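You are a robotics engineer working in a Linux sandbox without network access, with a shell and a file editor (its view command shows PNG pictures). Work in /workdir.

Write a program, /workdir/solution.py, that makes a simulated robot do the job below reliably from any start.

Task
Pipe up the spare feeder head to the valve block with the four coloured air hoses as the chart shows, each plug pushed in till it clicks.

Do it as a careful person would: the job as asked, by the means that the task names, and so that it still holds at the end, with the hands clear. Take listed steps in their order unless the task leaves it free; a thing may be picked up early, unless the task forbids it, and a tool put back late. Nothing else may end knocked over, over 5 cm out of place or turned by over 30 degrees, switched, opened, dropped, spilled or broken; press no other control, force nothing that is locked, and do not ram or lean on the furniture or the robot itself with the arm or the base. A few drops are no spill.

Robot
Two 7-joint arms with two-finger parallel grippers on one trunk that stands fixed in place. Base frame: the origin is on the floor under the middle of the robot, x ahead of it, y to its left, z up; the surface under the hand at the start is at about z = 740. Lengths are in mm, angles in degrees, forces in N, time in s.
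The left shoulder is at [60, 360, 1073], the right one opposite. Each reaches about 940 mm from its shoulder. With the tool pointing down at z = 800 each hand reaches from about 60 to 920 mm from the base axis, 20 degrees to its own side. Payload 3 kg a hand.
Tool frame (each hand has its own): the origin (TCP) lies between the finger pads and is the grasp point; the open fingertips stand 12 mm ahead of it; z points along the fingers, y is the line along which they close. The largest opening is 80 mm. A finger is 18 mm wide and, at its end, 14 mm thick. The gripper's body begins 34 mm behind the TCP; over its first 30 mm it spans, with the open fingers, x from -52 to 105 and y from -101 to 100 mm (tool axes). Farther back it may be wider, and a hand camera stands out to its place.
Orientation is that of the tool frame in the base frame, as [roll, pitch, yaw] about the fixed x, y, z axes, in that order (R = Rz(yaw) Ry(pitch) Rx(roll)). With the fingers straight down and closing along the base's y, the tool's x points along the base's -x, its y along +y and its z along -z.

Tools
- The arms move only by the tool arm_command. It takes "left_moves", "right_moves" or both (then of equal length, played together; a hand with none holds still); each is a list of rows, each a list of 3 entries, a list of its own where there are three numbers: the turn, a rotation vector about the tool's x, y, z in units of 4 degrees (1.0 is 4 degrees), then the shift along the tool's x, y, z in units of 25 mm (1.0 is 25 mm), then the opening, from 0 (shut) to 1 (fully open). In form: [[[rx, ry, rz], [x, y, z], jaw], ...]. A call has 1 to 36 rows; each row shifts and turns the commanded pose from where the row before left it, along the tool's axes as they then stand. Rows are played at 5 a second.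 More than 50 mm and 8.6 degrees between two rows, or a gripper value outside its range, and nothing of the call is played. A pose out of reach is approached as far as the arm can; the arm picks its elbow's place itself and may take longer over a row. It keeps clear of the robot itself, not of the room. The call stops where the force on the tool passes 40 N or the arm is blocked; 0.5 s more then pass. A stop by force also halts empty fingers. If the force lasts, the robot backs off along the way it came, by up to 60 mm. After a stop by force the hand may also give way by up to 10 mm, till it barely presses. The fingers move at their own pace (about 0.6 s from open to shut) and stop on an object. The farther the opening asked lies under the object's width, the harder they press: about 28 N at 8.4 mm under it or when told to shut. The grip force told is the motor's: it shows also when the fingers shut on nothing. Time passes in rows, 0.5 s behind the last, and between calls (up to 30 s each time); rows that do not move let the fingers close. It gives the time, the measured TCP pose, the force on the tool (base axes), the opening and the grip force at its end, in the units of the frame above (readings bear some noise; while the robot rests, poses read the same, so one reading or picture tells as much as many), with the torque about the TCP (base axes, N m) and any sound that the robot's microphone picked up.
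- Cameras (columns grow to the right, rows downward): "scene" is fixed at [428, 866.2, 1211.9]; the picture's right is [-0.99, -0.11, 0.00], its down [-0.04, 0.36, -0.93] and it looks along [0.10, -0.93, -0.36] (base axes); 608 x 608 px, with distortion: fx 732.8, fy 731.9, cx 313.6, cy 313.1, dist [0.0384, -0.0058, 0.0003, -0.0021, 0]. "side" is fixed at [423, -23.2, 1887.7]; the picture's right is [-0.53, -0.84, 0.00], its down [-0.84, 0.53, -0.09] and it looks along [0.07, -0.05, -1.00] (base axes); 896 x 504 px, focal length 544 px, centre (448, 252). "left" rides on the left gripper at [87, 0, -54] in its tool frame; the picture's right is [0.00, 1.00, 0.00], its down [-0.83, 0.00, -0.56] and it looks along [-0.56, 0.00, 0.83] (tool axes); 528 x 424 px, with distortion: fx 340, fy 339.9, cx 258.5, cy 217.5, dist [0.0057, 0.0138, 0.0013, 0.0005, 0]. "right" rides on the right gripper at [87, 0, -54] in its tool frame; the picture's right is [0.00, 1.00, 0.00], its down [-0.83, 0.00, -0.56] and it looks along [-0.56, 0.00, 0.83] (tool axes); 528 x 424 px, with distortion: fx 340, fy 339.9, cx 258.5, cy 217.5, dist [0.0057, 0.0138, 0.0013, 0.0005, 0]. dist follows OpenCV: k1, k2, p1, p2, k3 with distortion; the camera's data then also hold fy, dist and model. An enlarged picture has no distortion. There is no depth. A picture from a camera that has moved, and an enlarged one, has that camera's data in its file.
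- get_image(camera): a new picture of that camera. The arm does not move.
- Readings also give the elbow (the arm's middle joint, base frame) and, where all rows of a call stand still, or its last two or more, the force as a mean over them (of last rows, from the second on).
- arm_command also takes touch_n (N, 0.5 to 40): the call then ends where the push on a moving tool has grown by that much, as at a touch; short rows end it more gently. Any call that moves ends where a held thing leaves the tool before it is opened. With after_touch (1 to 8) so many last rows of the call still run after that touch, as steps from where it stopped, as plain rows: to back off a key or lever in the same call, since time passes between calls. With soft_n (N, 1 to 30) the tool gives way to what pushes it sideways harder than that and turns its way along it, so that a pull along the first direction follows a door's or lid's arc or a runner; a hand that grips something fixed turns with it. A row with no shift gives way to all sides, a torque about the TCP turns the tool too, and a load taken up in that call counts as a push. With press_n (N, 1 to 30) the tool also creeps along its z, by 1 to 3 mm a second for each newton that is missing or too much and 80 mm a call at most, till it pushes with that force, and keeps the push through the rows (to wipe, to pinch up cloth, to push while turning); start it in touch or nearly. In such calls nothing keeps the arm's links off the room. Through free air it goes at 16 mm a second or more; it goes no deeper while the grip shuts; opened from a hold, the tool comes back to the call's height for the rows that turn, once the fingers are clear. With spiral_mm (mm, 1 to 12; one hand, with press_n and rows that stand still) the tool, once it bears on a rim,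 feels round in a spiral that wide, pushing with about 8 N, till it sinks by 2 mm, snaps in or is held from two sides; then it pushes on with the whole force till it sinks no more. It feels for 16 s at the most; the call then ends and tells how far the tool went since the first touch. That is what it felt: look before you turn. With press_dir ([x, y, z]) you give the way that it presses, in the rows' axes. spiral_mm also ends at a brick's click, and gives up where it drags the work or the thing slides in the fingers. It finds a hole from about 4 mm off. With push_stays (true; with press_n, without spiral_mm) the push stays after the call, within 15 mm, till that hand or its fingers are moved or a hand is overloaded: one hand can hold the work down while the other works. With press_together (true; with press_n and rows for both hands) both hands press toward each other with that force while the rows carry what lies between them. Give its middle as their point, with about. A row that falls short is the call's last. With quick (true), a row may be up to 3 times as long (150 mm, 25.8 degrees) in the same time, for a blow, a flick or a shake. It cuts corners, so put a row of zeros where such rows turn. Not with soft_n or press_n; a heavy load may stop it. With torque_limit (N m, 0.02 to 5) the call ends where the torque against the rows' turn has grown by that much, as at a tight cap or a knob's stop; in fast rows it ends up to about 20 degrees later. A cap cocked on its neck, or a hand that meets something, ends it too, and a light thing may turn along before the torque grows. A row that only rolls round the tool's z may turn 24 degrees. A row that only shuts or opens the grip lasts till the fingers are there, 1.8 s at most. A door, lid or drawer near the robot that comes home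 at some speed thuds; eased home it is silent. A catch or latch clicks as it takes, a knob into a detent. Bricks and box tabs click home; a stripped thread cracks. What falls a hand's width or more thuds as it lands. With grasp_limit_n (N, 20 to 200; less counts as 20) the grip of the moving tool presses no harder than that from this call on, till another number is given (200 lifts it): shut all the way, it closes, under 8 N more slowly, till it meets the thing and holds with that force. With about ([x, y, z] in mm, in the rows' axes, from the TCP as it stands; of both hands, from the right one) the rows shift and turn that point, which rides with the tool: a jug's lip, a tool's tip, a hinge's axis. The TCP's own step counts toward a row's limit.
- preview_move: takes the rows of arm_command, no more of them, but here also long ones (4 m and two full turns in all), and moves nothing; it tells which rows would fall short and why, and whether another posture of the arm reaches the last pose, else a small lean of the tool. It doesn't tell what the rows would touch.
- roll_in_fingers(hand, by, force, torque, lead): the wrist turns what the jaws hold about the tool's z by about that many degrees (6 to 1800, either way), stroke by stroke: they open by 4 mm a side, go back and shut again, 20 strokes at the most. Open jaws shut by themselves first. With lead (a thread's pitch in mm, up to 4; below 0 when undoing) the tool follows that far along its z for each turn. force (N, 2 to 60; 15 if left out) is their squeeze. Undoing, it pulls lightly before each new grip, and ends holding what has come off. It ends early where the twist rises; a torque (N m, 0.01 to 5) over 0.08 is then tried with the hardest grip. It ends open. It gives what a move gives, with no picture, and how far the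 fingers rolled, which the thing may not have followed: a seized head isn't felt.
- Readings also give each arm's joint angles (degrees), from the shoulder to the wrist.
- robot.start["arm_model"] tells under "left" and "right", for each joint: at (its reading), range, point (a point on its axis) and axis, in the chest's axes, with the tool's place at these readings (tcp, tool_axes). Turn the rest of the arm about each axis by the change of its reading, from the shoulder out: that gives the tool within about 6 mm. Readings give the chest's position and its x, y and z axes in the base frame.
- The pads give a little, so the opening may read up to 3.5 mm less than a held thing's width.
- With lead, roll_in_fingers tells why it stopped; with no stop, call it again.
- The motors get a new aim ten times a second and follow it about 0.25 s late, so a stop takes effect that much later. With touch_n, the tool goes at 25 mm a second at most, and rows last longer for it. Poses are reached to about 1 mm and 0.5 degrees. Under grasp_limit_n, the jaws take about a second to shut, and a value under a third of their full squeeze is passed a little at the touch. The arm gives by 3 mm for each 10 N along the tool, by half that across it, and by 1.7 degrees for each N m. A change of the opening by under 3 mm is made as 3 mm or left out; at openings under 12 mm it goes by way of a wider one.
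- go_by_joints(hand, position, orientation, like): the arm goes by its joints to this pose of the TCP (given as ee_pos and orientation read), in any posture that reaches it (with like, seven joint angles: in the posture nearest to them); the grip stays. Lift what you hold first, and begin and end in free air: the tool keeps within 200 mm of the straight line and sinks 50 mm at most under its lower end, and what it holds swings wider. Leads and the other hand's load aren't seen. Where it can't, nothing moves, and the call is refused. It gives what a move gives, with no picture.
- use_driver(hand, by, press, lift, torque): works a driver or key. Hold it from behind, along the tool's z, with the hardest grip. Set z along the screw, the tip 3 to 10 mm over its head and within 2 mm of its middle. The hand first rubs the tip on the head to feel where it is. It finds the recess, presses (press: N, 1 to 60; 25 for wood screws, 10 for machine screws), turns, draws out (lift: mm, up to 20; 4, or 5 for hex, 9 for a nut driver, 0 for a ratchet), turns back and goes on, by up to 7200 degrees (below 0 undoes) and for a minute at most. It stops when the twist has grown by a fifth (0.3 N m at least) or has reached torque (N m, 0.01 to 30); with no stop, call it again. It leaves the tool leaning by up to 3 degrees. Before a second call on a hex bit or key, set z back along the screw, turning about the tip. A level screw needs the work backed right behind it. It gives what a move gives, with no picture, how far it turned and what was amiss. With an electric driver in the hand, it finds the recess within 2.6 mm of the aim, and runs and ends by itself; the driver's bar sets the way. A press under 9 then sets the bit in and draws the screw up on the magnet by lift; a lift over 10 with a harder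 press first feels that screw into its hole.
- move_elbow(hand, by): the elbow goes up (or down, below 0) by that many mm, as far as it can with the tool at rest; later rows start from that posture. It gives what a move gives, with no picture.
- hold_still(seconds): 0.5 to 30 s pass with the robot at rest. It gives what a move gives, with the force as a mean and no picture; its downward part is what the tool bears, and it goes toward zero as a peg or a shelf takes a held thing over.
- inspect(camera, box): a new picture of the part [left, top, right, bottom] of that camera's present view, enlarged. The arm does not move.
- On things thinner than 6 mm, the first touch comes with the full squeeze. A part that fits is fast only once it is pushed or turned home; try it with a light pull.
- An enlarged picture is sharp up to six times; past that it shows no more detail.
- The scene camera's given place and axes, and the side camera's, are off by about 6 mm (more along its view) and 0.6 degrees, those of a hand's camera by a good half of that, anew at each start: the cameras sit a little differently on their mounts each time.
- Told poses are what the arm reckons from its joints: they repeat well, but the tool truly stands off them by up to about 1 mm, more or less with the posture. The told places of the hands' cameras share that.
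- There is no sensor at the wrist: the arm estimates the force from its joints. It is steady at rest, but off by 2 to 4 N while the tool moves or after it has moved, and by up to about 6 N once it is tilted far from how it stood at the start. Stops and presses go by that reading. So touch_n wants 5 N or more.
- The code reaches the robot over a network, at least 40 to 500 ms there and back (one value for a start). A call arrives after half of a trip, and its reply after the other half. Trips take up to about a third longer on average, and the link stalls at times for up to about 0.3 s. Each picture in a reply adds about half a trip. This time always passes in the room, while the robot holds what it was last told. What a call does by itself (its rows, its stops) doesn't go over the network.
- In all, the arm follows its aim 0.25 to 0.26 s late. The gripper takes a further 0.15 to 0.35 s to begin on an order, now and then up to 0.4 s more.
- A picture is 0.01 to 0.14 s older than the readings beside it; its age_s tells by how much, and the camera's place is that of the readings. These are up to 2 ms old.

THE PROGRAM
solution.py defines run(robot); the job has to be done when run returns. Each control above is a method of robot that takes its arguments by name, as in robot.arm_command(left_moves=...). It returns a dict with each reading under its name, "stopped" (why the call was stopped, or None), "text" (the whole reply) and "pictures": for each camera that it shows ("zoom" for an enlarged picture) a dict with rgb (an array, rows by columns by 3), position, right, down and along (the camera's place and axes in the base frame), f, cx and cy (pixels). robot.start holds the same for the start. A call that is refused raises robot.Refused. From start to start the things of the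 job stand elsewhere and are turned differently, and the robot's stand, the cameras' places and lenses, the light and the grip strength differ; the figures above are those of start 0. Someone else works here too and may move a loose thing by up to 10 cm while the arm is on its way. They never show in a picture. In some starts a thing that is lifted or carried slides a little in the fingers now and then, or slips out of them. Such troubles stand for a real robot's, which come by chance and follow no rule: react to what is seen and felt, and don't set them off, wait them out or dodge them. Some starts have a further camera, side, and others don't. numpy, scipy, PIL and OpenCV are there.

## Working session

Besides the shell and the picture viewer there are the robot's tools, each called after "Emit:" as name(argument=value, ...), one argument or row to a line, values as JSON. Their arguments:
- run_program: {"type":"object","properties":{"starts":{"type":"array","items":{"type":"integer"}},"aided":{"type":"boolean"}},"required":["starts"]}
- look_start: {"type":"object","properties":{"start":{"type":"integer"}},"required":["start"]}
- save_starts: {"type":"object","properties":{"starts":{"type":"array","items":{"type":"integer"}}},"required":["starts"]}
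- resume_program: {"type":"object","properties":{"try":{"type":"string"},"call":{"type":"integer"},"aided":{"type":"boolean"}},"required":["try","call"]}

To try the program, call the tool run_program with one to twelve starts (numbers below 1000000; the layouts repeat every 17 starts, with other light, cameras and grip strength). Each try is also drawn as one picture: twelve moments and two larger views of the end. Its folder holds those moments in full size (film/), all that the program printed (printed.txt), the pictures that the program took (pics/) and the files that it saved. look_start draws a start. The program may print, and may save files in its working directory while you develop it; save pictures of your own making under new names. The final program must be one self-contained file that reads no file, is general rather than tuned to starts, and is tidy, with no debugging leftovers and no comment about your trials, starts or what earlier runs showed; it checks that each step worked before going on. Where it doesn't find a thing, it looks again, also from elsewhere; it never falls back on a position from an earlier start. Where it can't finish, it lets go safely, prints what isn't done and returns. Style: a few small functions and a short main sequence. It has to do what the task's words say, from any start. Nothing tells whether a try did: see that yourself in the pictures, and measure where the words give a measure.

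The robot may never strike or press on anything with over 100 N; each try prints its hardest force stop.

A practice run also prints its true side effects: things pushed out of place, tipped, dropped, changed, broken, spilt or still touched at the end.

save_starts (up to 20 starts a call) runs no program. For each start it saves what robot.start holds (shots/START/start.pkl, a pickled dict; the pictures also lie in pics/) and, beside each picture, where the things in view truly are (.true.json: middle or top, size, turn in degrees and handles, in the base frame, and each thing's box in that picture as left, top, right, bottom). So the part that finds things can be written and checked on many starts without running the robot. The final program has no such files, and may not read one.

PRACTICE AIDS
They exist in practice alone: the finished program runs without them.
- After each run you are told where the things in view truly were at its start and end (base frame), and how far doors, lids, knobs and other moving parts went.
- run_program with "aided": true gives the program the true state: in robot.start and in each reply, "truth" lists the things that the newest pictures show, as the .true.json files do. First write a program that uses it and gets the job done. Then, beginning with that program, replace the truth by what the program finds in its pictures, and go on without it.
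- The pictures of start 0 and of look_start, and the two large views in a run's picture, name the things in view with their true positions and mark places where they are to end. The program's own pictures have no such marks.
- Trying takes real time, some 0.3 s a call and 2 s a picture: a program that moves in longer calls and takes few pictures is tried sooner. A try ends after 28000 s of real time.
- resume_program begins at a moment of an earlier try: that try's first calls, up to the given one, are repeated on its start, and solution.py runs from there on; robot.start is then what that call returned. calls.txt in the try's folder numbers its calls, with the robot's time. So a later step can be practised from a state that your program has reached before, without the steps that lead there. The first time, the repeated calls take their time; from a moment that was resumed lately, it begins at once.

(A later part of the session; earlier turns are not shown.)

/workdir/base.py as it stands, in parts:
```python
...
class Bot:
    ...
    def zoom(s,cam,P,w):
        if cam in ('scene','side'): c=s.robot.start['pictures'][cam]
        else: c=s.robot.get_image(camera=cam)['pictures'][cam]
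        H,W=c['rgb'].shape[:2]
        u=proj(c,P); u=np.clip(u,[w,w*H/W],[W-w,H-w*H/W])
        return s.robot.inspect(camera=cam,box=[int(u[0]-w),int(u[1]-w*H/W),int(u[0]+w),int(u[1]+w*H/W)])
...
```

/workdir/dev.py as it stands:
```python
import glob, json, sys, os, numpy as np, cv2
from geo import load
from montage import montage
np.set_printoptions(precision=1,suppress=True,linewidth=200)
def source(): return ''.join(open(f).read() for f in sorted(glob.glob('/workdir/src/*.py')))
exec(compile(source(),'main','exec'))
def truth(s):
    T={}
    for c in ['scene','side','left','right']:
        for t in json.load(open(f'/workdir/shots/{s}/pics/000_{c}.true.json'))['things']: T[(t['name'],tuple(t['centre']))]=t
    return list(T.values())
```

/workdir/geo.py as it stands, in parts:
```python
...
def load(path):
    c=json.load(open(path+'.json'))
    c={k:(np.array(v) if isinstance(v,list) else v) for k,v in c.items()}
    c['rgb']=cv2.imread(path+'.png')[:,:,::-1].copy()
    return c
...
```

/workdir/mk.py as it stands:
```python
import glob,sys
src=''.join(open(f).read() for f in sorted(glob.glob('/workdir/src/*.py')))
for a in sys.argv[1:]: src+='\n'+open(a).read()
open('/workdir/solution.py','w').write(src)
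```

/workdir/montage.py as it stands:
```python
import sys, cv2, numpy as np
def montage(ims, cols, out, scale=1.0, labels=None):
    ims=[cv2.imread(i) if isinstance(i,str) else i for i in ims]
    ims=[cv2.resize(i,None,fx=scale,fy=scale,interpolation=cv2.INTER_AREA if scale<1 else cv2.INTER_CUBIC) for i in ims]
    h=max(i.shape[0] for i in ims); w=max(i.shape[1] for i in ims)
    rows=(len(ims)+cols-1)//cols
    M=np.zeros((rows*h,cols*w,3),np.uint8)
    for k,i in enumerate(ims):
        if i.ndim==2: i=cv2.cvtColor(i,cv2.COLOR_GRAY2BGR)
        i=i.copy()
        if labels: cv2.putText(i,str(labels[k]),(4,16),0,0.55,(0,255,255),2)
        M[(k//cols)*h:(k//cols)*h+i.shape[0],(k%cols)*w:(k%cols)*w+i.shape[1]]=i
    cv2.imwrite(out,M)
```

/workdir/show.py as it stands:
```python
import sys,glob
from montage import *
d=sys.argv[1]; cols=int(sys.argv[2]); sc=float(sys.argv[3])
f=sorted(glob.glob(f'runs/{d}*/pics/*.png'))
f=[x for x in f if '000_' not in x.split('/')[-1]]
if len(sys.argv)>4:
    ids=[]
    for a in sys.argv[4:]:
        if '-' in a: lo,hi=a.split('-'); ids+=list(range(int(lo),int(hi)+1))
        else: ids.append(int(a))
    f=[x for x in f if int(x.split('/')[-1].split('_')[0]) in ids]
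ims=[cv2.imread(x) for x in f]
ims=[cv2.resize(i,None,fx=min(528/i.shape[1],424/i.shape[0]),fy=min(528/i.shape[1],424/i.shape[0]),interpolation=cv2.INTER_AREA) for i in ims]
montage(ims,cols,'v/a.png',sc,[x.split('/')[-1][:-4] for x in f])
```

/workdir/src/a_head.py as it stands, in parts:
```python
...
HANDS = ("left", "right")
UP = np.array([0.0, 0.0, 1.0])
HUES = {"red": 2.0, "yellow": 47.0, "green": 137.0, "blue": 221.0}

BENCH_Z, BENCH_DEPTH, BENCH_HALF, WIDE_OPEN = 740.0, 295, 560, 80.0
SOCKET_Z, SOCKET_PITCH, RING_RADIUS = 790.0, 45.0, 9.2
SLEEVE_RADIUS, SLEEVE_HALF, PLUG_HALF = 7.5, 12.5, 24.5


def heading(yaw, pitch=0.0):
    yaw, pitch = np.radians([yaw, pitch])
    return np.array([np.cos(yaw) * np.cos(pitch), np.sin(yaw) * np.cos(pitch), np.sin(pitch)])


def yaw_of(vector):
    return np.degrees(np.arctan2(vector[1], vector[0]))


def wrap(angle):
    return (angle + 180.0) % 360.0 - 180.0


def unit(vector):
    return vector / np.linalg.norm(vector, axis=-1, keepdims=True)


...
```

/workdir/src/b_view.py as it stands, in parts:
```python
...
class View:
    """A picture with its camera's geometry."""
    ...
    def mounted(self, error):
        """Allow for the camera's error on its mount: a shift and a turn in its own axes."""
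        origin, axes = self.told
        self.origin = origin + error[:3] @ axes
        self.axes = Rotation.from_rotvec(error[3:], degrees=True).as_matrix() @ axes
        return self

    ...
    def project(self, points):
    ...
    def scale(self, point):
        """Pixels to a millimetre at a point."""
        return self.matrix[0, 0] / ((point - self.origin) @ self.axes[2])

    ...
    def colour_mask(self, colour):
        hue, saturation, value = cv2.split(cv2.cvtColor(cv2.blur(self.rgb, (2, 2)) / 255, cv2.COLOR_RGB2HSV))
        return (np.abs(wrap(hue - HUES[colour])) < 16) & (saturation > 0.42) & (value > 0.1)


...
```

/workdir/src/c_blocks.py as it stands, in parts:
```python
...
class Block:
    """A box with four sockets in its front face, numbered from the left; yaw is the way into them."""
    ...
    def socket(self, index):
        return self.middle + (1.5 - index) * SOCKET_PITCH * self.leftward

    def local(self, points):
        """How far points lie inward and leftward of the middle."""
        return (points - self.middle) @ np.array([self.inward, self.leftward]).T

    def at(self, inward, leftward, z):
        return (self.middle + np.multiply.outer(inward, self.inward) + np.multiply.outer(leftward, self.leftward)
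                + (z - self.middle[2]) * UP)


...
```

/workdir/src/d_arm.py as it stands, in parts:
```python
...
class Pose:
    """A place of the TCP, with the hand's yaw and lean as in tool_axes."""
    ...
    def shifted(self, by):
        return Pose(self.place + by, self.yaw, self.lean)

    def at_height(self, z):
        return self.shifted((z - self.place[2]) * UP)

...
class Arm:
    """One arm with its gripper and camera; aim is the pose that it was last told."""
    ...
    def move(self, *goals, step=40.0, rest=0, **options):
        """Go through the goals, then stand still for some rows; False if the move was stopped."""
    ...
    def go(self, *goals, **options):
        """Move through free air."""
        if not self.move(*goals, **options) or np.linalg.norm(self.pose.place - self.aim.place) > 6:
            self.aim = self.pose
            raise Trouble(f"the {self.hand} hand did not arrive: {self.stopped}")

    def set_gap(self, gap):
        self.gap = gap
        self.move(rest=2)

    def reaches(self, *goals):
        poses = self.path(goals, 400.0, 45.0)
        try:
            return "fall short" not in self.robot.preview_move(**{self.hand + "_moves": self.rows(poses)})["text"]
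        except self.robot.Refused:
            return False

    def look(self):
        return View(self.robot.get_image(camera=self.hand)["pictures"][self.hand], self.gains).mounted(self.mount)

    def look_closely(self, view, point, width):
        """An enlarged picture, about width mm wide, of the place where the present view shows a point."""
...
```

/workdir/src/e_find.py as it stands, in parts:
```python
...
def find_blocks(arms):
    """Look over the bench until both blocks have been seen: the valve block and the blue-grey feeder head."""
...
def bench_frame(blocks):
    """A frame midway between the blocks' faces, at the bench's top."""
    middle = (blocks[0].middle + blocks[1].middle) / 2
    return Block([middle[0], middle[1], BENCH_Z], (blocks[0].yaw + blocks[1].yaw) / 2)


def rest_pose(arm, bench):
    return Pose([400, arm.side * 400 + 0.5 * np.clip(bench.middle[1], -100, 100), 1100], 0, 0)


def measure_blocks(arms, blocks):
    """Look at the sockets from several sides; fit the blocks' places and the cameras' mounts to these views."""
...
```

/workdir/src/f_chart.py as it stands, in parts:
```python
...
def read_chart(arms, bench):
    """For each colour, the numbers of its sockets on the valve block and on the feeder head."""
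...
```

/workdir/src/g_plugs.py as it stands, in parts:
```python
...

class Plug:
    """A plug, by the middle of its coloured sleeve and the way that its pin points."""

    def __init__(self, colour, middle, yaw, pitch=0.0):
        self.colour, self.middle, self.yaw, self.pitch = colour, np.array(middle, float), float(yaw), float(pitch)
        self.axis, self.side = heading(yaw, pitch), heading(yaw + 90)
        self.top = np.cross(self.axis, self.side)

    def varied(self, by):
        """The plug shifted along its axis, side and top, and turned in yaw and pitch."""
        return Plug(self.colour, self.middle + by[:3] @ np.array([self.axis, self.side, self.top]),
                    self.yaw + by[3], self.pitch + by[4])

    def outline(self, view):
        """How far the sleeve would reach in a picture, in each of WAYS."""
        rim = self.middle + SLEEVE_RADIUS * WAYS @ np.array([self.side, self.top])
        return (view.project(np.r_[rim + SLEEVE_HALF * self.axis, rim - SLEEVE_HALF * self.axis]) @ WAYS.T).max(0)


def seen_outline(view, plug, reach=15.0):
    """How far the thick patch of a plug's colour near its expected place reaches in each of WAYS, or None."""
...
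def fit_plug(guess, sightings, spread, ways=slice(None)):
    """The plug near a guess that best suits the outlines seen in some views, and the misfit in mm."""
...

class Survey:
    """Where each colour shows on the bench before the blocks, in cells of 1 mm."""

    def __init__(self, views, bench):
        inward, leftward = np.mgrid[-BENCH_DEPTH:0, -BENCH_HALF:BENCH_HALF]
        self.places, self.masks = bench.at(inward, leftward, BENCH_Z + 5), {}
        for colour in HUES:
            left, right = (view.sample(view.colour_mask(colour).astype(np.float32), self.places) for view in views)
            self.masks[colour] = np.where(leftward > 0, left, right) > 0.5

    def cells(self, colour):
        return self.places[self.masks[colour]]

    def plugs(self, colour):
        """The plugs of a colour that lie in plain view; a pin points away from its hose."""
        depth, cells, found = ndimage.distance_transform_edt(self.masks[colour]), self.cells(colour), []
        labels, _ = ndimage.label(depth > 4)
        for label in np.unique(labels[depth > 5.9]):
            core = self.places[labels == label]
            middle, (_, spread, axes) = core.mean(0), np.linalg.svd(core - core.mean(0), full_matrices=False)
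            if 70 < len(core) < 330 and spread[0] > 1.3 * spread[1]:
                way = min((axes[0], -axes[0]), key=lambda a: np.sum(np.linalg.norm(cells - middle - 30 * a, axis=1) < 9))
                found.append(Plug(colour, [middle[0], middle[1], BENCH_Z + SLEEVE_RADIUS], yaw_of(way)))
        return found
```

View /workdir/v/a.png

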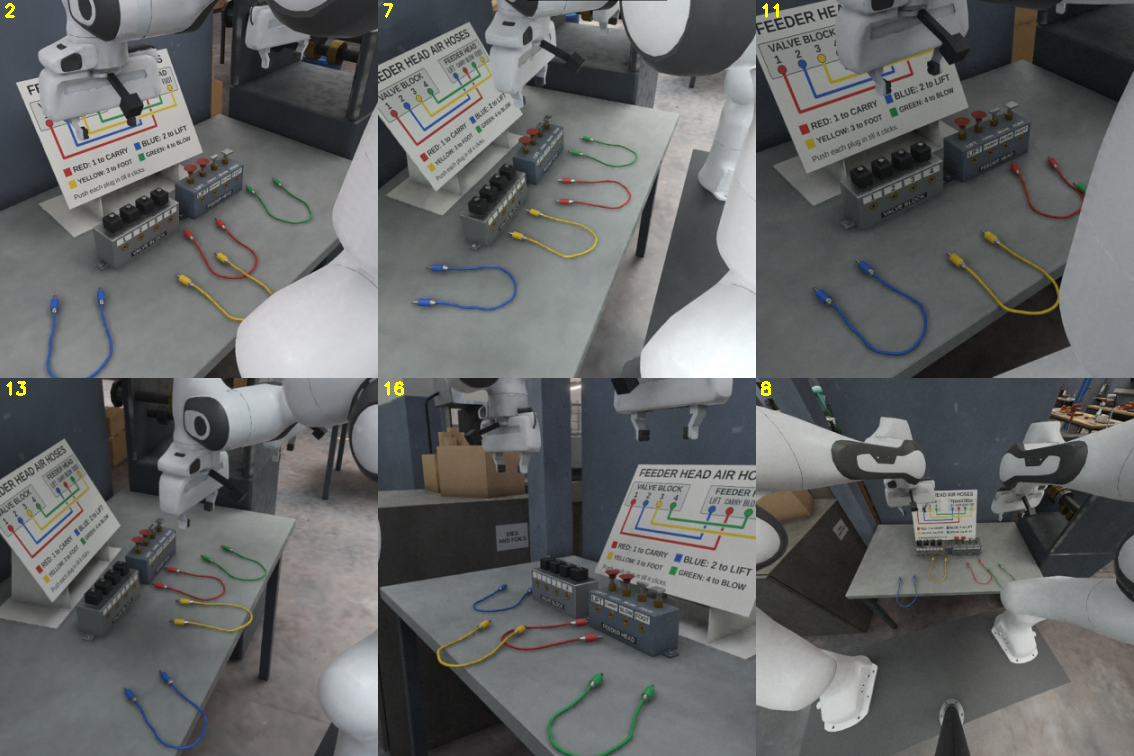

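```bash
cd /workdir && python3 - <<'E'
p='src/a_head.py'; s=open(p).read()
s=s.replace('''"blue": 221.0}\n''','''"blue": 221.0}\nLEAST_SATURATION = {"red": 0.36, "yellow": 0.44, "green": 0.27, "blue": 0.36}\n''')
s=s.replace("SLEEVE_RADIUS, SLEEVE_HALF, PLUG_HALF = 7.5, 12.5, 24.5\n","SLEEVE_RADIUS, SLEEVE_HALF, SEATED_BACK, PIN_DEPTH = 7.5, 12.0, 15.0, 12.5\nGRIP_LEAN, GRIP_BACK, GRIP_UP, CARRY_Z = 20.0, 7.0, 8.0, 835.0\n")
open(p,'w').write(s)
p='src/b_view.py'; s=open(p).read()
s=s.replace("(saturation > 0.42) & (value > 0.1)","(saturation > LEAST_SATURATION[colour]) & (value > 0.08)")
open(p,'w').write(s)
p='src/e_find.py'; s=open(p).read()
s=s.replace("return Pose([400, arm.side * 400 + 0.5 * np.clip(bench.middle[1], -100, 100), 1100], 0, 0)","return Pose(bench.at(-200, arm.side * 480, 1110), bench.yaw, -10)")
open(p,'w').write(s)
E
cat > exp2.py <<'E'
import pickle
np.set_printoptions(precision=1,suppress=True,linewidth=200)
def grip_pose(plug):
    return Pose(plug.middle - GRIP_BACK * plug.axis + GRIP_UP * plug.top, plug.yaw, GRIP_LEAN + plug.pitch)
def held_plug(pose, colour):
    plug = Plug(colour, pose.place, pose.yaw, pose.lean - GRIP_LEAN)
    return plug.varied(np.array([GRIP_BACK, 0, -GRIP_UP, 0, 0]))
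def tr(robot, plug, tag):
    r=robot.get_image(camera='scene')
    T=[t for t in r.get('truth',[]) if plug.colour in t['name'] and 'plug' in t['name']]
    if not T: print(tag,'no truth'); return
    t=min(T,key=lambda t:np.linalg.norm(t['centre']-plug.middle)); d=np.array(t['centre'])-plug.middle
    print(tag,plug.colour,'truth-est',d@np.array([plug.axis,plug.side,plug.top]).T,'yaw',round(wrap(t['yaw']+90-plug.yaw)),'tilt',t['tilt'],'pitch',round(plug.pitch,1))
def survey(arms,bench,n=[0]):
    views=[]
    for a in arms:
        a.gap=80; a.go(Pose(bench.at(-110,a.side*220,1110),bench.yaw,-25),rest=2)
    S=Survey([a.look() for a in arms],bench)
    im=np.zeros(S.places.shape,np.uint8)
    for c,b in dict(red=(0,0,255),yellow=(0,255,255),green=(0,255,0),blue=(255,100,0)).items(): im[S.masks[c]]=b
    cv2.imwrite(f'map{n[0]:02d}.png',im[::-1,::-1]); n[0]+=1
    return S
def connect(robot,arms,bench,plug,block,index):
    seated=Plug(plug.colour,block.socket(index)-SEATED_BACK*block.inward,block.yaw)
    goal=grip_pose(seated); g=grip_pose(plug)
    side=np.sign(bench.local(block.middle)[1])
    for a in arms: a.go(rest_pose(a,bench))
    ok=[a for a in sorted(arms,key=lambda a:-a.side*side) if a.reaches(g.at_height(880),g,g.at_height(CARRY_Z),goal.at_height(CARRY_Z),goal)]
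    if not ok: print('unreachable',plug.colour,plug.middle,plug.yaw); return
    arm=ok[0]; arm.gap=80; sight=[]
    for pose in (Pose(plug.middle+130*UP,plug.yaw,5),g.shifted(55*UP)):
        arm.go(pose,rest=2); v=arm.look_closely(arm.look(),plug.middle,70); o=seen_outline(v,plug)
        if o is not None: sight.append((v,o))
    plug,mis=fit_plug(plug,sight,np.array([10,10,3,20,8])); print(arm.hand,'fit',bench.local(plug.middle),round(plug.middle[2],1),round(plug.yaw-bench.yaw),'mis',round(mis,2)); tr(robot,plug,' lying')
    g=grip_pose(plug); arm.gap=30
    arm.go(g.shifted(20*UP)); ok=arm.move(g,step=5,touch_n=10); arm.set_gap(0); print(' grip',ok,arm.opening)
    arm.go(g.at_height(CARRY_Z),step=20)
    back=min(bench.local(g.place)[0],-130)
    over=goal.shifted(-22*block.inward)
    way=Pose(bench.at(back,bench.local(goal.place)[1],CARRY_Z),goal.yaw,goal.lean)
    arm.go(way,over.at_height(CARRY_Z),step=20,rest=2); print(' carried',arm.force)
    h=held_plug(arm.pose,plug.colour); v=arm.look_closely(arm.look(),h.middle,50); tr(robot,h,' held')
    arm.go(over,step=10,rest=1); print(' over',arm.force)
    arm.move(goal.shifted(14*block.inward),step=2.5,touch_n=12); print(' touch',arm.stopped,round((arm.pose.place-goal.place)@block.inward,1),arm.force)
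    if (arm.pose.place-goal.place)@block.inward<-8:
        arm.move(rest=5,press_n=20,spiral_mm=5,press_dir=(block.inward@arm.pose.axes).tolist()); print(' spiral',arm.stopped,round((arm.pose.place-goal.place)@block.inward,1),arm.force)
    arm.move(rest=8,press_n=30,press_dir=(block.inward@arm.pose.axes).tolist()); print(' press',arm.stopped,block.local(arm.pose.place)-block.local(goal.place),round(arm.pose.place[2]-goal.place[2],1),arm.force)
    arm.set_gap(27); print(' open',arm.force)
    arm.go(arm.aim.shifted(-45*arm.aim.axes[:,2]),step=12); arm.gap=80; arm.go(arm.aim.shifted(40*UP),rest=1)
    arm.look_closely(arm.look(),seated.middle,70); tr(robot,seated,' seated')
    arm.go(arm.aim.at_height(1000))
def run(robot):
    arms=[Arm(robot,h) for h in HANDS]
    blocks=measure_blocks(arms,find_blocks(arms)); bench=bench_frame(blocks)
    chart=read_chart(arms,bench); print(chart)
    pickle.dump(dict(blocks=[(b.middle,b.yaw) for b in blocks],mounts=[a.mount for a in arms],gains=[a.gains for a in arms]),open('cal.pkl','wb'))
    for colour,first in (('red',0),('yellow',1),('blue',1),('green',0)):
        for which in (first,1-first):
            S=survey(arms,bench)
            ps=sorted([p for p in S.plugs(colour) if bench.local(p.middle)[0]<-30],key=lambda p:-bench.local(p.middle)[1])
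            if not ps: print('none',colour); continue
            try: connect(robot,arms,bench,ps[-which],blocks[which],chart[colour][which])
            except Trouble as e: print(e); return
    survey(arms,bench)
E
python3 mk.py exp2.py
```

```text
(no output)
```

Emit:
run_program(
  starts=[0],
  aided=true,
)

```text
start 0: the program ran to its end; ended at 111 s after 71 calls; force stops 0; side effects: none; picture: runs/010_start0/film.png
truly, at the start (base frame, mm): red air hose middle [479.0, -89.0, 743.0]; red hose plug middle [600.0, -83.0, 747.0], turned -109.0 degrees; red hose plug middle [570.0, -168.0, 747.0], turned -109.0 degrees; blue air hose middle [529.0, 296.0, 743.0]; blue hose plug middle [636.0, 241.0, 747.0], turned -139.0 degrees; blue hose plug middle [567.0, 182.0, 747.0], turned -139.0 degrees; yellow air hose middle [460.0, 48.0, 743.0]; yellow hose plug middle [579.0, 62.0, 747.0], turned -105.0 degrees; yellow hose plug middle [556.0, -25.0, 747.0], turned -105.0 degrees; green air hose middle [392.0, -397.0, 743.0]; green hose plug middle [495.0, -333.0, 747.0], turned -80.0 degrees; green hose plug middle [510.0, -422.0, 747.0], turned -80.0 degrees
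truly, at the end (base frame, mm): red air hose middle [538.0, 91.0, 749.0]; red hose plug middle [685.0, 136.0, 781.0], turned -99.0 degrees; red hose plug middle [549.0, -66.0, 748.0], turned -151.0 degrees; blue air hose middle [529.0, 296.0, 743.0]; blue hose plug middle [636.0, 241.0, 747.0], turned -139.0 degrees; blue hose plug middle [567.0, 182.0, 747.0], turned -139.0 degrees; yellow air hose middle [460.0, 48.0, 743.0]; yellow hose plug middle [579.0, 62.0, 747.0], turned -105.0 degrees; yellow hose plug middle [556.0, -24.0, 748.0], turned -106.0 degrees; green air hose middle [392.0, -397.0, 743.0]; green hose plug middle [495.0, -333.0, 747.0], turned -80.0 degrees; green hose plug middle [510.0, -422.0, 747.0], turned -80.0 degrees; hose chart middle [866.0, -222.0, 913.0], turned -117.0 degrees
DBG fit 56 [ 689.2   64.2  789.7  -11.7  637.6 -181.6  789.7  -12.1    2.2   -1.8   -4.6    0.4    0.1   -0.2    0.5   -1.6    6.5    0.3   -0.2    0.2] rms 0.7745220510509717
{'red': (0, 1), 'yellow': (2, 3), 'green': (3, 2), 'blue': (1, 0)}
left fit [-59.  -37.4] 751.3 -6 mis 0.55
 lying red truth-est [ 3.5  0.7 -3.2] yaw -1 tilt 90 pitch -24.0
 grip True 13.3
 carried [1.6 0.3 2. ]
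 held red truth-est [ 0.6 -0.3 -2.9] yaw 1 tilt 114 pitch -0.2
 over [1.9 0.9 2.4]
 touch stopped in row 8 (left hand): the force on the tool changed by as much as was asked; the commanded pose now lies on the row's line, as far along as the tool got -8.5 [0.  0.5 1.6]
 spiral stopped in row 5 (left hand): it sank and bears again, or is held from two sides; the commanded pose is now the measured one -4.1 [-8.3  3.5  1.1]
 press None [-3.8  1.9] -5.4 [-25.8   8.2   9.9]
 open [0.2 1.  3.3]
the left hand did not arrive: None
```

```bash
cd /workdir && tail -22 runs/010_start0/calls.txt | tr '\n' ';'; ls runs/010_start0/pics | grep png | tail -16 | tr '\n' ' '; python3 show.py 010_start0 4 0.7 55-90
```

```text
50 71.7 s preview_move;51 75.8 s arm_command;52 76.0 s get_image;53 76.2 s inspect;54 78.0 s arm_command;55 78.2 s get_image;56 78.4 s inspect;57 78.7 s get_image;58 80.4 s arm_command;59 81.8 s arm_command;60 83.3 s arm_command;61 84.7 s arm_command;62 89.2 s arm_command;63 89.4 s get_image;64 89.6 s inspect;65 89.8 s get_image;66 91.6 s arm_command;67 93.8 s arm_command;68 104.6 s arm_command;69 106.9 s arm_command;70 109.0 s arm_command;71 110.4 s arm_command;030_right.png 033_right.png 037_right.png 040_right.png 044_right.png 049_left.png 055_left.png 056_right.png 063_left.png 064_zoom.png 067_left.png 068_zoom.png 069_scene.png 076_left.png 077_zoom.png 078_scene.png 
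```

View /workdir/v/a.png

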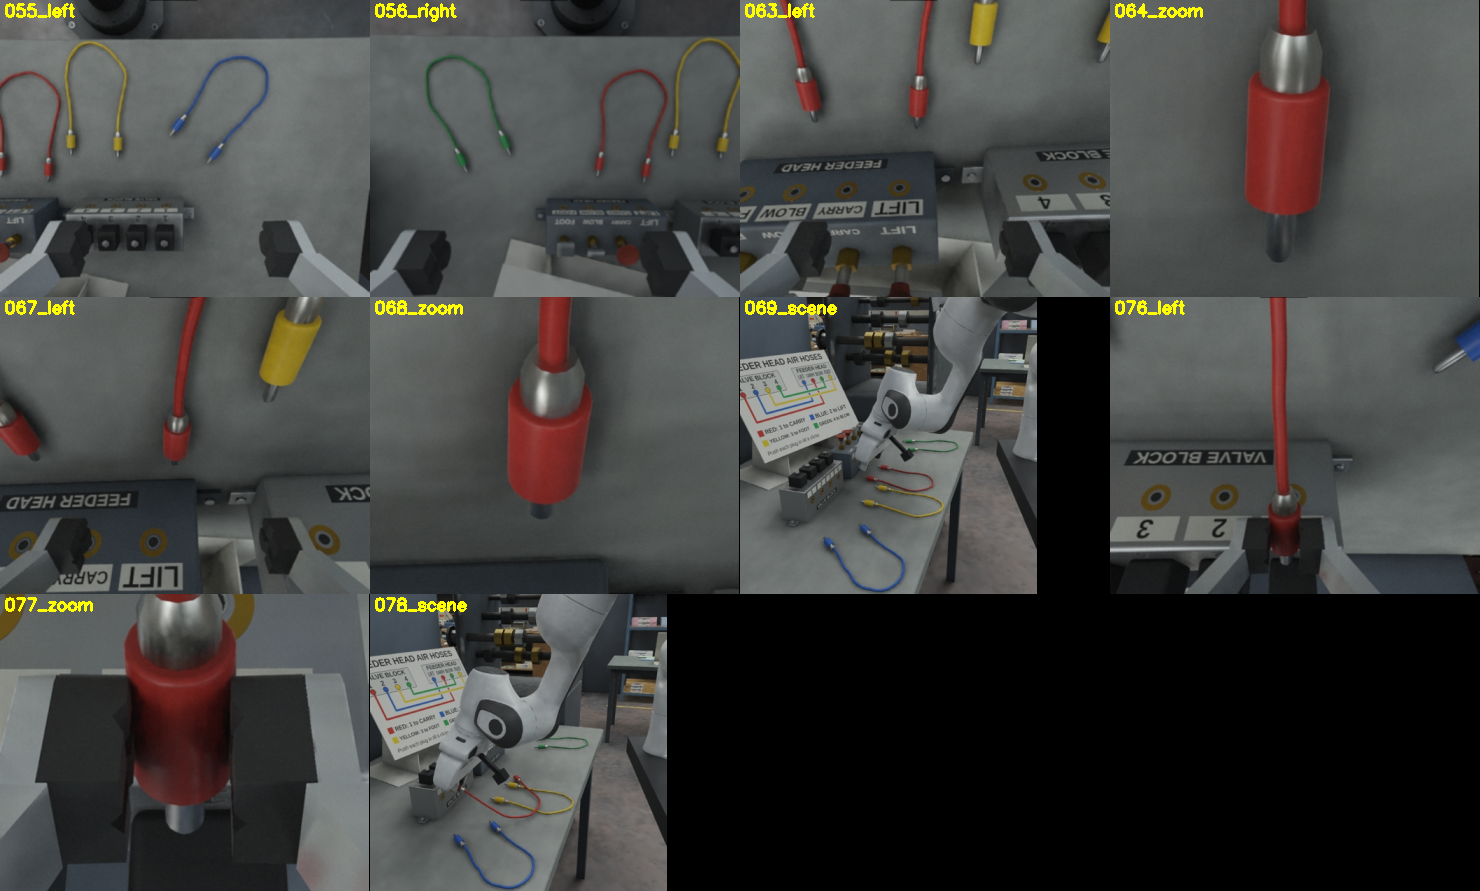

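```bash
cd /workdir && python3 - <<'E'
p='src/g_plugs.py'; s=open(p).read()
a=s.index('WAYS ='); b=s.index('class Plug')
s=s[:a]+s[b:]
a=s.index('    def outline'); b=s.index('class Survey')
s=s[:a]+'''    def edges(self):
        """Points on the edges of the sleeve's colour as seen from behind and above: front rim, ferrule, sides."""
        arc = np.array([heading(angle)[:2] for angle in range(-50, 51, 10)]) @ np.array([self.top, self.side])
        line = np.multiply.outer(np.linspace(-0.8, 0.8, 6), SLEEVE_HALF * self.axis)
        return self.middle + np.r_[SLEEVE_RADIUS * arc + SLEEVE_HALF * self.axis,
                                   FERRULE_RADIUS * arc - SLEEVE_HALF * self.axis,
                                   line + SLEEVE_RADIUS * self.side, line - SLEEVE_RADIUS * self.side]


def edge_distance(view, colour):
    """For each pixel, how far it lies outside the patches of a colour; below zero inside."""
    mask = cv2.medianBlur(view.colour_mask(colour).astype(np.uint8), 5)
    outside, inside = (cv2.distanceTransform(part, cv2.DIST_L2, cv2.DIST_MASK_PRECISE) for part in (1 - mask, mask))
    return ndimage.gaussian_filter(np.minimum(outside, 200) - inside, 1.5)


def fit_plug(guess, views, spread):
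    """The plug near a guess that best suits some close views, and its misfit in mm."""
    distances = [edge_distance(view, guess.colour) for view in views]

    def misses(by):
        plug = guess.varied(by)
        return np.concatenate([ndimage.map_coordinates(distance, view.project(plug.edges()).T[::-1], order=1, mode="nearest")
                               / view.scale(plug.middle) for view, distance in zip(views, distances)] + [by / spread / 2])

    fit = least_squares(misses, np.zeros(5), loss="soft_l1", f_scale=0.3)
    return guess.varied(fit.x), np.percentile(np.abs(fit.fun[:-5]), 80)


'''+s[b:]
open(p,'w').write(s)
p='src/a_head.py'; s=open(p).read()
s=s.replace("SLEEVE_RADIUS, SLEEVE_HALF, SEATED_BACK, PIN_DEPTH = 7.5, 12.0, 15.0, 12.5","SLEEVE_RADIUS, SLEEVE_HALF, FERRULE_RADIUS, SEATED_BACK, PIN_DEPTH = 7.5, 12.0, 6.0, 15.0, 12.5")
open(p,'w').write(s)
E
cat > t7.py <<'E'
from dev import *
import dev,pickle
R='runs/010_start0/'
cal=pickle.load(open(R+'cal.pkl','rb'))
V=lambda n:View(load(R+'pics/'+n),cal['gains'][0]).mounted(cal['mounts'][0])
vs=[V('064_zoom'),V('068_zoom')]
g=Plug('red',[601.1,-81.6,747.5],-21)
np.set_printoptions(precision=2)
for half in (11,11.5,12,12.5):
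  for fr in (5.5,6,6.3):
    dev.SLEEVE_HALF=half; dev.FERRULE_RADIUS=fr
    p,m=fit_plug(g,vs,np.array([10,10,3,20,8])); print(half,fr,p.middle,round(p.yaw,1),round(p.pitch,1),round(m,3))
E
python3 t7.py
```

```text
11 5.5 [599.1  -83.32 746.22] -20.4 6.1 0.562
11 6 [598.32 -83.02 746.68] -19.5 6.2 0.452
11 6.3 [599.58 -83.36 745.41] -20.4 1.0 1.424
11.5 5.5 [601.1 -81.6 747.5] -21.0 0.0 2.594
11.5 6 [598.86 -83.19 746.15] -19.5 4.9 0.337
11.5 6.3 [599.27 -83.32 745.69] -20.6 6.5 0.368
12 5.5 [598.76 -83.15 746.2 ] -19.5 1.1 0.122
12 6 [598.91 -83.19 745.92] -19.6 2.5 0.158
12 6.3 [599.   -83.22 745.77] -19.5 3.5 0.193
12.5 5.5 [598.61 -83.09 746.18] -19.7 -1.1 0.218
12.5 6 [598.76 -83.14 745.88] -19.5 0.3 0.222
12.5 6.3 [598.6  -83.08 745.93] -20.2 0.4 0.261
```

```bash
cd /workdir && sed -i 's/return ndimage.gaussian_filter(np.minimum(outside, 200) - inside, 1.5)/return ndimage.gaussian_filter(np.minimum(outside, 200) - inside, 1.5, output=float)/' src/g_plugs.py && cat >> t7.py <<'E'
dev.SLEEVE_HALF=12; dev.FERRULE_RADIUS=5.5
rng=np.random.default_rng(0)
for i in range(8):
    by=rng.normal(size=5)*[3,2,2,6,0]
    p,m=fit_plug(g.varied(by),vs,np.array([10,10,3,20,8])); print(by,p.middle,round(p.yaw,1),round(p.pitch,1),round(m,3))
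v=V('077_zoom'); 
import json
o,ax=v.told
# TCP from camera
axes=np.array([[0,1,0],[-.83,0,-.56],[-.56,0,.83]]); axes=unit(axes); Rt=ax.T@axes; tcp=o-Rt@[87,0,-54]
yaw=yaw_of(Rt[:,1])-90; print(tcp,yaw)
h=Plug('red',tcp,yaw,0).varied(np.array([7,0,-8,0,0]))
for sp in ([3,.5,3,2,15],[10,1,10,3,30]):
    p,m=fit_plug(h,[v],np.array(sp)); print((p.middle-h.middle)@np.array([h.axis,h.side,h.top]).T,p.yaw-h.yaw,p.pitch,m)
E
python3 t7.py
```

```text
11 5.5 [598.59 -83.1  746.61] -19.5 5.8 0.383
11 6 [598.8  -83.18 746.32] -19.5 7.5 0.493
11 6.3 [598.95 -83.22 746.14] -19.5 8.5 0.55
11.5 5.5 [598.83 -83.17 746.31] -19.4 3.7 0.244
11.5 6 [599.01 -83.24 746.02] -19.4 5.2 0.305
11.5 6.3 [599.12 -83.27 745.85] -19.4 6.2 0.34
12 5.5 [598.79 -83.15 746.18] -19.3 1.2 0.115
12 6 [598.91 -83.19 745.92] -19.3 2.6 0.152
12 6.3 [599.   -83.22 745.76] -19.3 3.4 0.174
12.5 5.5 [598.69 -83.11 746.11] -19.3 -1.2 0.222
12.5 6 [598.72 -83.11 745.9 ] -19.3 0.1 0.216
12.5 6.3 [598.74 -83.12 745.78] -19.3 0.9 0.216
[ 0.38 -0.26  1.28  0.63 -0.  ] [598.78 -83.15 746.18] -19.3 1.2 0.115
[ 1.08  2.61  1.89 -4.22 -0.  ] [598.78 -83.15 746.18] -19.3 1.2 0.115
[-1.87  0.08 -4.65 -1.31 -0.  ] [598.8  -83.16 746.16] -19.3 1.2 0.116
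[-2.2  -1.09 -0.63  2.47  0.  ] [598.79 -83.15 746.18] -19.3 1.2 0.115
[-0.39  2.73 -1.33  2.11  0.  ] [598.79 -83.15 746.17] -19.3 1.2 0.116
[ 0.28 -1.49 -1.84 -2.75  0.  ] [598.79 -83.15 746.17] -19.3 1.2 0.117
[-3.03 -0.42 -0.32  3.25  0.  ] [598.79 -83.15 746.18] -19.3 1.2 0.115
[ 1.07 -1.31 -0.26  4.7   0.  ] [598.79 -83.15 746.18] -19.3 1.2 0.115
[660.84 138.11 834.05] -11.806619803263871
[11.59 -1.74 -3.35] 3.9158576297078653 -5.316137431506975 1.533817513536288
[14.7  -1.77 -4.06] 4.146899552027666 -4.879153640035597 1.4577816096489669
```

```bash
cd /workdir && sed -i 's/= 7.5, 12.0, 6.0, 15.0, 12.5/= 7.5, 12.1, 5.5, 15.0, 12.5/' src/a_head.py && python3 - <<'E'
p='exp2.py'; s=open(p).read()
s=s.replace('''v=arm.look_closely(arm.look(),plug.middle,70); o=seen_outline(v,plug)
        if o is not None: sight.append((v,o))''','''sight.append(arm.look_closely(arm.look(),plug.middle,70))''')
s=s.replace("tr(robot,h,' held')","f,m=fit_plug(h,[v],np.array([3,1,3,2,10])); print(' inhand',(f.middle-h.middle)@np.array([h.axis,h.side,h.top]).T,round(f.yaw-h.yaw,1),round(f.pitch,1),round(m,2)); tr(robot,h,' held')")
s=s.replace("    arm.set_gap(27); print(' open',arm.force)","    p0=arm.pose.place; arm.set_gap(27); print(' open',arm.force,arm.pose.place-p0); arm.aim=arm.pose")
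s=s.replace("arm.look_closely(arm.look(),seated.middle,70); tr(robot,seated,' seated')","v=arm.look_closely(arm.look(),seated.middle,70); f,m=fit_plug(seated,[v],np.array([10,1,.5,2,2])); print(' look',block.local(f.middle)-block.local(seated.middle),round(f.middle[2],1),round(f.pitch,1),round(m,2)); tr(robot,seated,' seated')")
s=s.replace("print(' touch',arm.stopped,","print(' touch',bool(arm.stopped),").replace("print(' spiral',arm.stopped,","print(' spiral',str(arm.stopped)[28:70],")
open(p,'w').write(s)
p='src/e_find.py'; s=open(p).read()
import re
s=re.sub(r'    print\("DBG.*\n','',s)
open(p,'w').write(s)
E
python3 mk.py exp2.py
```

```text
(no output)
```

Emit:
run_program(
  starts=[0],
  aided=true,
)

```text
start 0: the program ran to its end; ended at 105 s after 71 calls; force stops 0; side effects: none; picture: runs/011_start0/film.png
truly, at the start (base frame, mm): red air hose middle [479.0, -89.0, 743.0]; red hose plug middle [600.0, -83.0, 747.0], turned -109.0 degrees; red hose plug middle [570.0, -168.0, 747.0], turned -109.0 degrees; blue air hose middle [529.0, 296.0, 743.0]; blue hose plug middle [636.0, 241.0, 747.0], turned -139.0 degrees; blue hose plug middle [567.0, 182.0, 747.0], turned -139.0 degrees; yellow air hose middle [460.0, 48.0, 743.0]; yellow hose plug middle [579.0, 62.0, 747.0], turned -105.0 degrees; yellow hose plug middle [556.0, -25.0, 747.0], turned -105.0 degrees; green air hose middle [392.0, -397.0, 743.0]; green hose plug middle [495.0, -333.0, 747.0], turned -80.0 degrees; green hose plug middle [510.0, -422.0, 747.0], turned -80.0 degrees
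truly, at the end (base frame, mm): red air hose middle [537.0, 110.0, 760.0]; red hose plug middle [694.0, 135.0, 790.0], turned -102.0 degrees; red hose plug middle [525.0, -47.0, 748.0], turned -161.0 degrees; blue air hose middle [529.0, 296.0, 743.0]; blue hose plug middle [636.0, 241.0, 747.0], turned -139.0 degrees; blue hose plug middle [567.0, 182.0, 747.0], turned -139.0 degrees; yellow air hose middle [460.0, 48.0, 743.0]; yellow hose plug middle [579.0, 62.0, 747.0], turned -105.0 degrees; yellow hose plug middle [556.0, -25.0, 748.0], turned -105.0 degrees; green air hose middle [392.0, -397.0, 743.0]; green hose plug middle [495.0, -333.0, 747.0], turned -80.0 degrees; green hose plug middle [510.0, -422.0, 747.0], turned -80.0 degrees; hose chart middle [866.0, -222.0, 913.0], turned -117.0 degrees
{'red': (0, 1), 'yellow': (2, 3), 'green': (3, 2), 'blue': (1, 0)}
left fit [-57.9 -37. ] 746.3 -7 mis 0.1
 lying red truth-est [0.8 0.1 0.7] yaw 0 tilt 90 pitch 0.7
 grip True 13.8
 carried [0.4 0.3 2.9]
 inhand [-1.7 -0.3 -0.8] -0.4 1.2 0.34
 held red truth-est [-0.2  0.3  0.8] yaw 0 tilt 89 pitch -0.1
 over [0.6 2.  3.1]
 touch True -9.9 [1.5 0.1 3.4]
 spiral : it sank and bears again, or is held from 5.0 [-8.9  3.7  3.3]
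 press None [7.9 2.2] -0.5 [-23.1   8.    8.2]
 open [2.4 0.9 3.3] [0. 0. 0.]
the left hand did not arrive: None
```

```bash
cd /workdir && tail -8 runs/011_start0/calls.txt | tr '\n' ';'; ls runs/011_start0/film; cat > exp3.py <<'E'
def run(robot):
    def show(r): print([l for l in r['text'].splitlines() if 'right' not in l and 'chest' not in l and 'elbow' not in l])
    show(robot.start)
    r=robot.inspect(camera='left',box=[200,260,320,356])
    r=robot.arm_command(left_moves=[[[0,0,0],[0,0,0],27/80]]*2); show(r)
    r=robot.inspect(camera='left',box=[200,260,320,356])
    r=robot.arm_command(left_moves=[[[0,0,0],[0,0,-.45],27/80]]*4); show(r)
    r=robot.arm_command(left_moves=[[[0,0,0],[0,0,-.45],1]]*4); show(r)
    r=robot.get_image(camera='left'); r=robot.inspect(camera='left',box=[180,120,340,250])
    r=robot.get_image(camera='scene'); r=robot.inspect(camera='scene',box=[60,380,180,500])
E
python3 mk.py exp3.py
```

```text
64 90.1 s inspect;65 90.4 s get_image;66 92.1 s arm_command;67 94.4 s arm_command;68 98.7 s arm_command;69 101.0 s arm_command;70 103.2 s arm_command;71 104.6 s arm_command;00_0s.png
01_13s.png
02_20s.png
03_33s.png
04_45s.png
05_51s.png
06_66s.png
07_72s.png
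08_79s.png
09_90s.png
10_99s.png
11_105s.png
```

Emit:
resume_program(
  try="011_start0",
  call=69,
)

```text
start 0: the program ran to its end; ended at 108 s after 9 calls; force stops 0; side effects: none; picture: runs/012_start0/film.png
truly, at the start (base frame, mm): red air hose middle [479.0, -89.0, 743.0]; red hose plug middle [600.0, -83.0, 747.0], turned -109.0 degrees; red hose plug middle [570.0, -168.0, 747.0], turned -109.0 degrees; blue air hose middle [529.0, 296.0, 743.0]; blue hose plug middle [636.0, 241.0, 747.0], turned -139.0 degrees; blue hose plug middle [567.0, 182.0, 747.0], turned -139.0 degrees; yellow air hose middle [460.0, 48.0, 743.0]; yellow hose plug middle [579.0, 62.0, 747.0], turned -105.0 degrees; yellow hose plug middle [556.0, -25.0, 747.0], turned -105.0 degrees; green air hose middle [392.0, -397.0, 743.0]; green hose plug middle [495.0, -333.0, 747.0], turned -80.0 degrees; green hose plug middle [510.0, -422.0, 747.0], turned -80.0 degrees
truly, at the end (base frame, mm): red air hose middle [537.0, 110.0, 760.0]; red hose plug middle [694.0, 135.0, 790.0], turned -102.0 degrees; red hose plug middle [525.0, -47.0, 748.0], turned -161.0 degrees; blue air hose middle [529.0, 296.0, 743.0]; blue hose plug middle [636.0, 241.0, 747.0], turned -139.0 degrees; blue hose plug middle [567.0, 182.0, 747.0], turned -139.0 degrees; yellow air hose middle [460.0, 48.0, 743.0]; yellow hose plug middle [579.0, 62.0, 747.0], turned -105.0 degrees; yellow hose plug middle [556.0, -25.0, 748.0], turned -105.0 degrees; green air hose middle [392.0, -397.0, 743.0]; green hose plug middle [495.0, -333.0, 747.0], turned -80.0 degrees; green hose plug middle [510.0, -422.0, 747.0], turned -80.0 degrees; hose chart middle [866.0, -222.0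, 913.0], turned -117.0 degrees
['time: 101.0', 'left_ee_pos: [689.4, 135.4, 797.4]', 'left_orientation: [179.5, 17.5, 168.4]', 'left_contact_force: [-24.8, 8.5, 9.0]', 'left_mean force: [-23.11, 8.0, 8.25]', 'left_wrist_torque: [-0.12, 0.5, 0.09]', 'left_opening: 13.8', 'left_finger_force: 28.4', 'left_joint angles: [19.0, 39.6, -0.1, 111.1, -12.4, 12.3, 19.1]', "left joints allow a turn about the tool's z of: [260.0, -150.0]"]
['time: 103.7', 'left_ee_pos: [689.4, 135.4, 797.4]', 'left_orientation: [179.5, 17.5, 168.4]', 'left_contact_force: [2.5, 0.9, 3.4]', 'left_mean force: [2.38, 0.88, 3.33]', 'left_wrist_torque: [-0.16, 0.31, 0.14]', 'left_opening: 26.7', 'left_finger_force: 0.0', 'left_joint angles: [19.1, 39.5, -0.2, 111.3, -12.4, 12.2, 19.1]', "left joints allow a turn about the tool's z of: [260.0, -150.0]"]
['time: 105.4', 'left_ee_pos: [684.9, 136.3, 840.0]', 'left_orientation: [179.6, 18.6, 168.9]', 'left_contact_force: [2.4, 1.0, 2.9]', 'left_wrist_torque: [-0.23, 0.32, 0.12]', 'left_opening: 26.7', 'left_finger_force: 0.0', 'left_joint angles: [19.1, 33.3, 0.0, 114.6, -12.1, 13.9, 19.3]', "left joints allow a turn about the tool's z of: [260.0, -150.0]"]
['time: 106.9', 'left_ee_pos: [671.1, 138.4, 882.9]', 'left_orientation: [179.7, 18.8, 168.9]', 'left_contact_force: [2.1, 0.1, 3.1]', 'left_wrist_torque: [0.08, 0.27, 0.12]', 'left_opening: 79.8', 'left_finger_force: 0.1', 'left_joint angles: [18.7, 26.4, 0.7, 118.7, -11.5, 16.7, 18.9]', "left joints allow a turn about the tool's z of: [260.0, -150.0]"]
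```

```bash
cd /workdir && ls runs/012_start0/pics | grep png | tail -7 | tr '\n' ' '; python3 - <<'E'
from montage import *
import glob
f=sorted(glob.glob('runs/012_start0/pics/*zoom.png'))[-4:]+['runs/011_start0/pics/077_zoom.png','runs/003_start0/pics/024_zoom.png']
ims=[cv2.imread(x) for x in f]
ims[-1]=ims[-1][230:370,100:260]
ims=[cv2.resize(i,None,fx=min(528/i.shape[1],424/i.shape[0]),fy=min(528/i.shape[1],424/i.shape[0]),interpolation=cv2.INTER_CUBIC) for i in ims]
montage(ims,3,'v/a.png',0.85,[x[5:8]+x[-13:-4] for x in f])
E
```

```text
086_zoom.png 088_zoom.png 092_left.png 093_zoom.png 094_scene.png 095_zoom.png 
```

View /workdir/v/a.png

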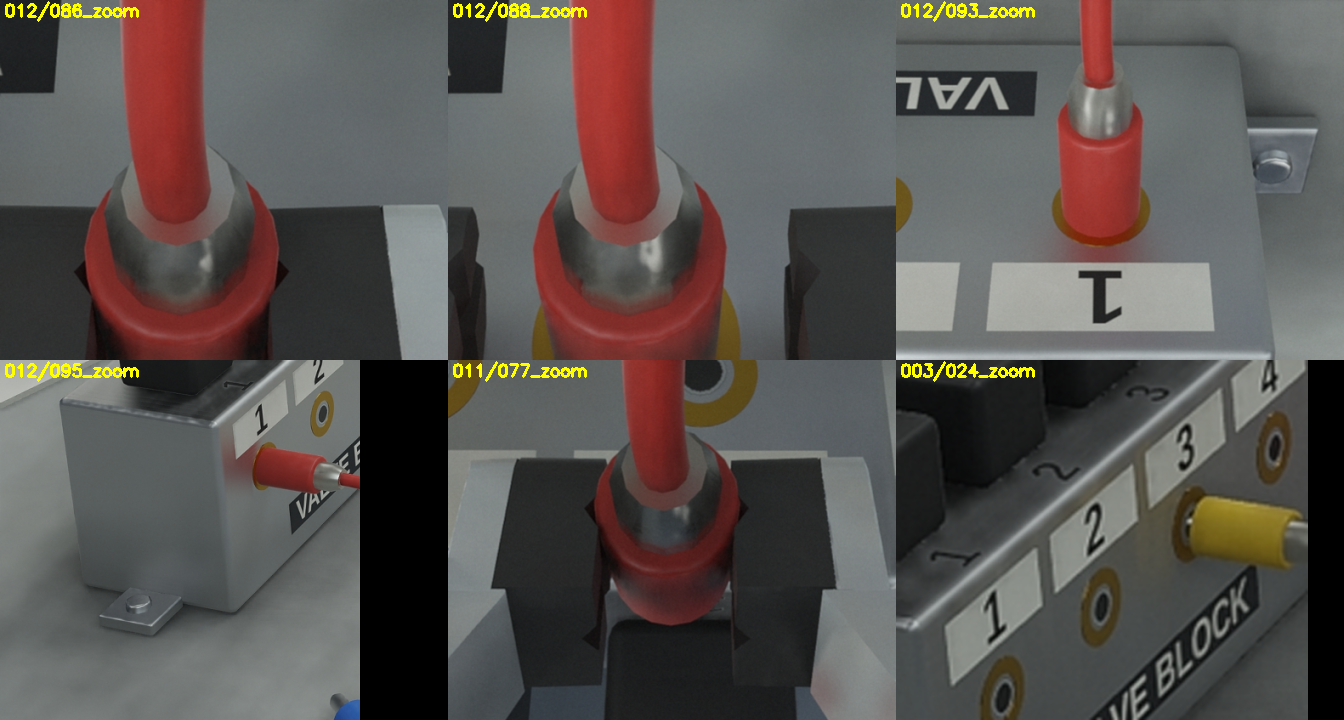

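```bash
cd /workdir && cat > exp3.py <<'E'
import pickle
np.set_printoptions(precision=1,suppress=True,linewidth=200)
def run(robot):
    B=Block([689.2,64.2,789.7],-11.7); s=B.socket(0)
    M=np.array([B.inward,B.leftward,UP])
    R=Rotation.from_euler('xyz',robot.start['left_orientation'],degrees=True).as_matrix()
    known=('time','left_','right_','chest','left joints','right joints')
    def step(d,n=3):
        r=robot.arm_command(left_moves=[[[0,0,0],(B.inward@R*d/25).tolist(),0]]+[[[0,0,0],[0,0,0],0]]*n)
        return r
    tot=0
    for d in [6]+[2]*3+[1]*24+[-2]*10:
        r=step(d); tot+=d
        t=robot.get_image(camera='left')['truth']; t=[x for x in t if x['name']=='red hose plug']; t=min(t,key=lambda t:np.linalg.norm(t['centre']-s))
        print(tot,M@(r['left_ee_pos']-s),M@r.get('left_mean force',r['left_contact_force']),'plug',M@(t['centre']-s),t['tilt'],[l for l in r['text'].splitlines() if not l.startswith(known)] or '')
E
python3 mk.py exp3.py
```

```text
(no output)
```

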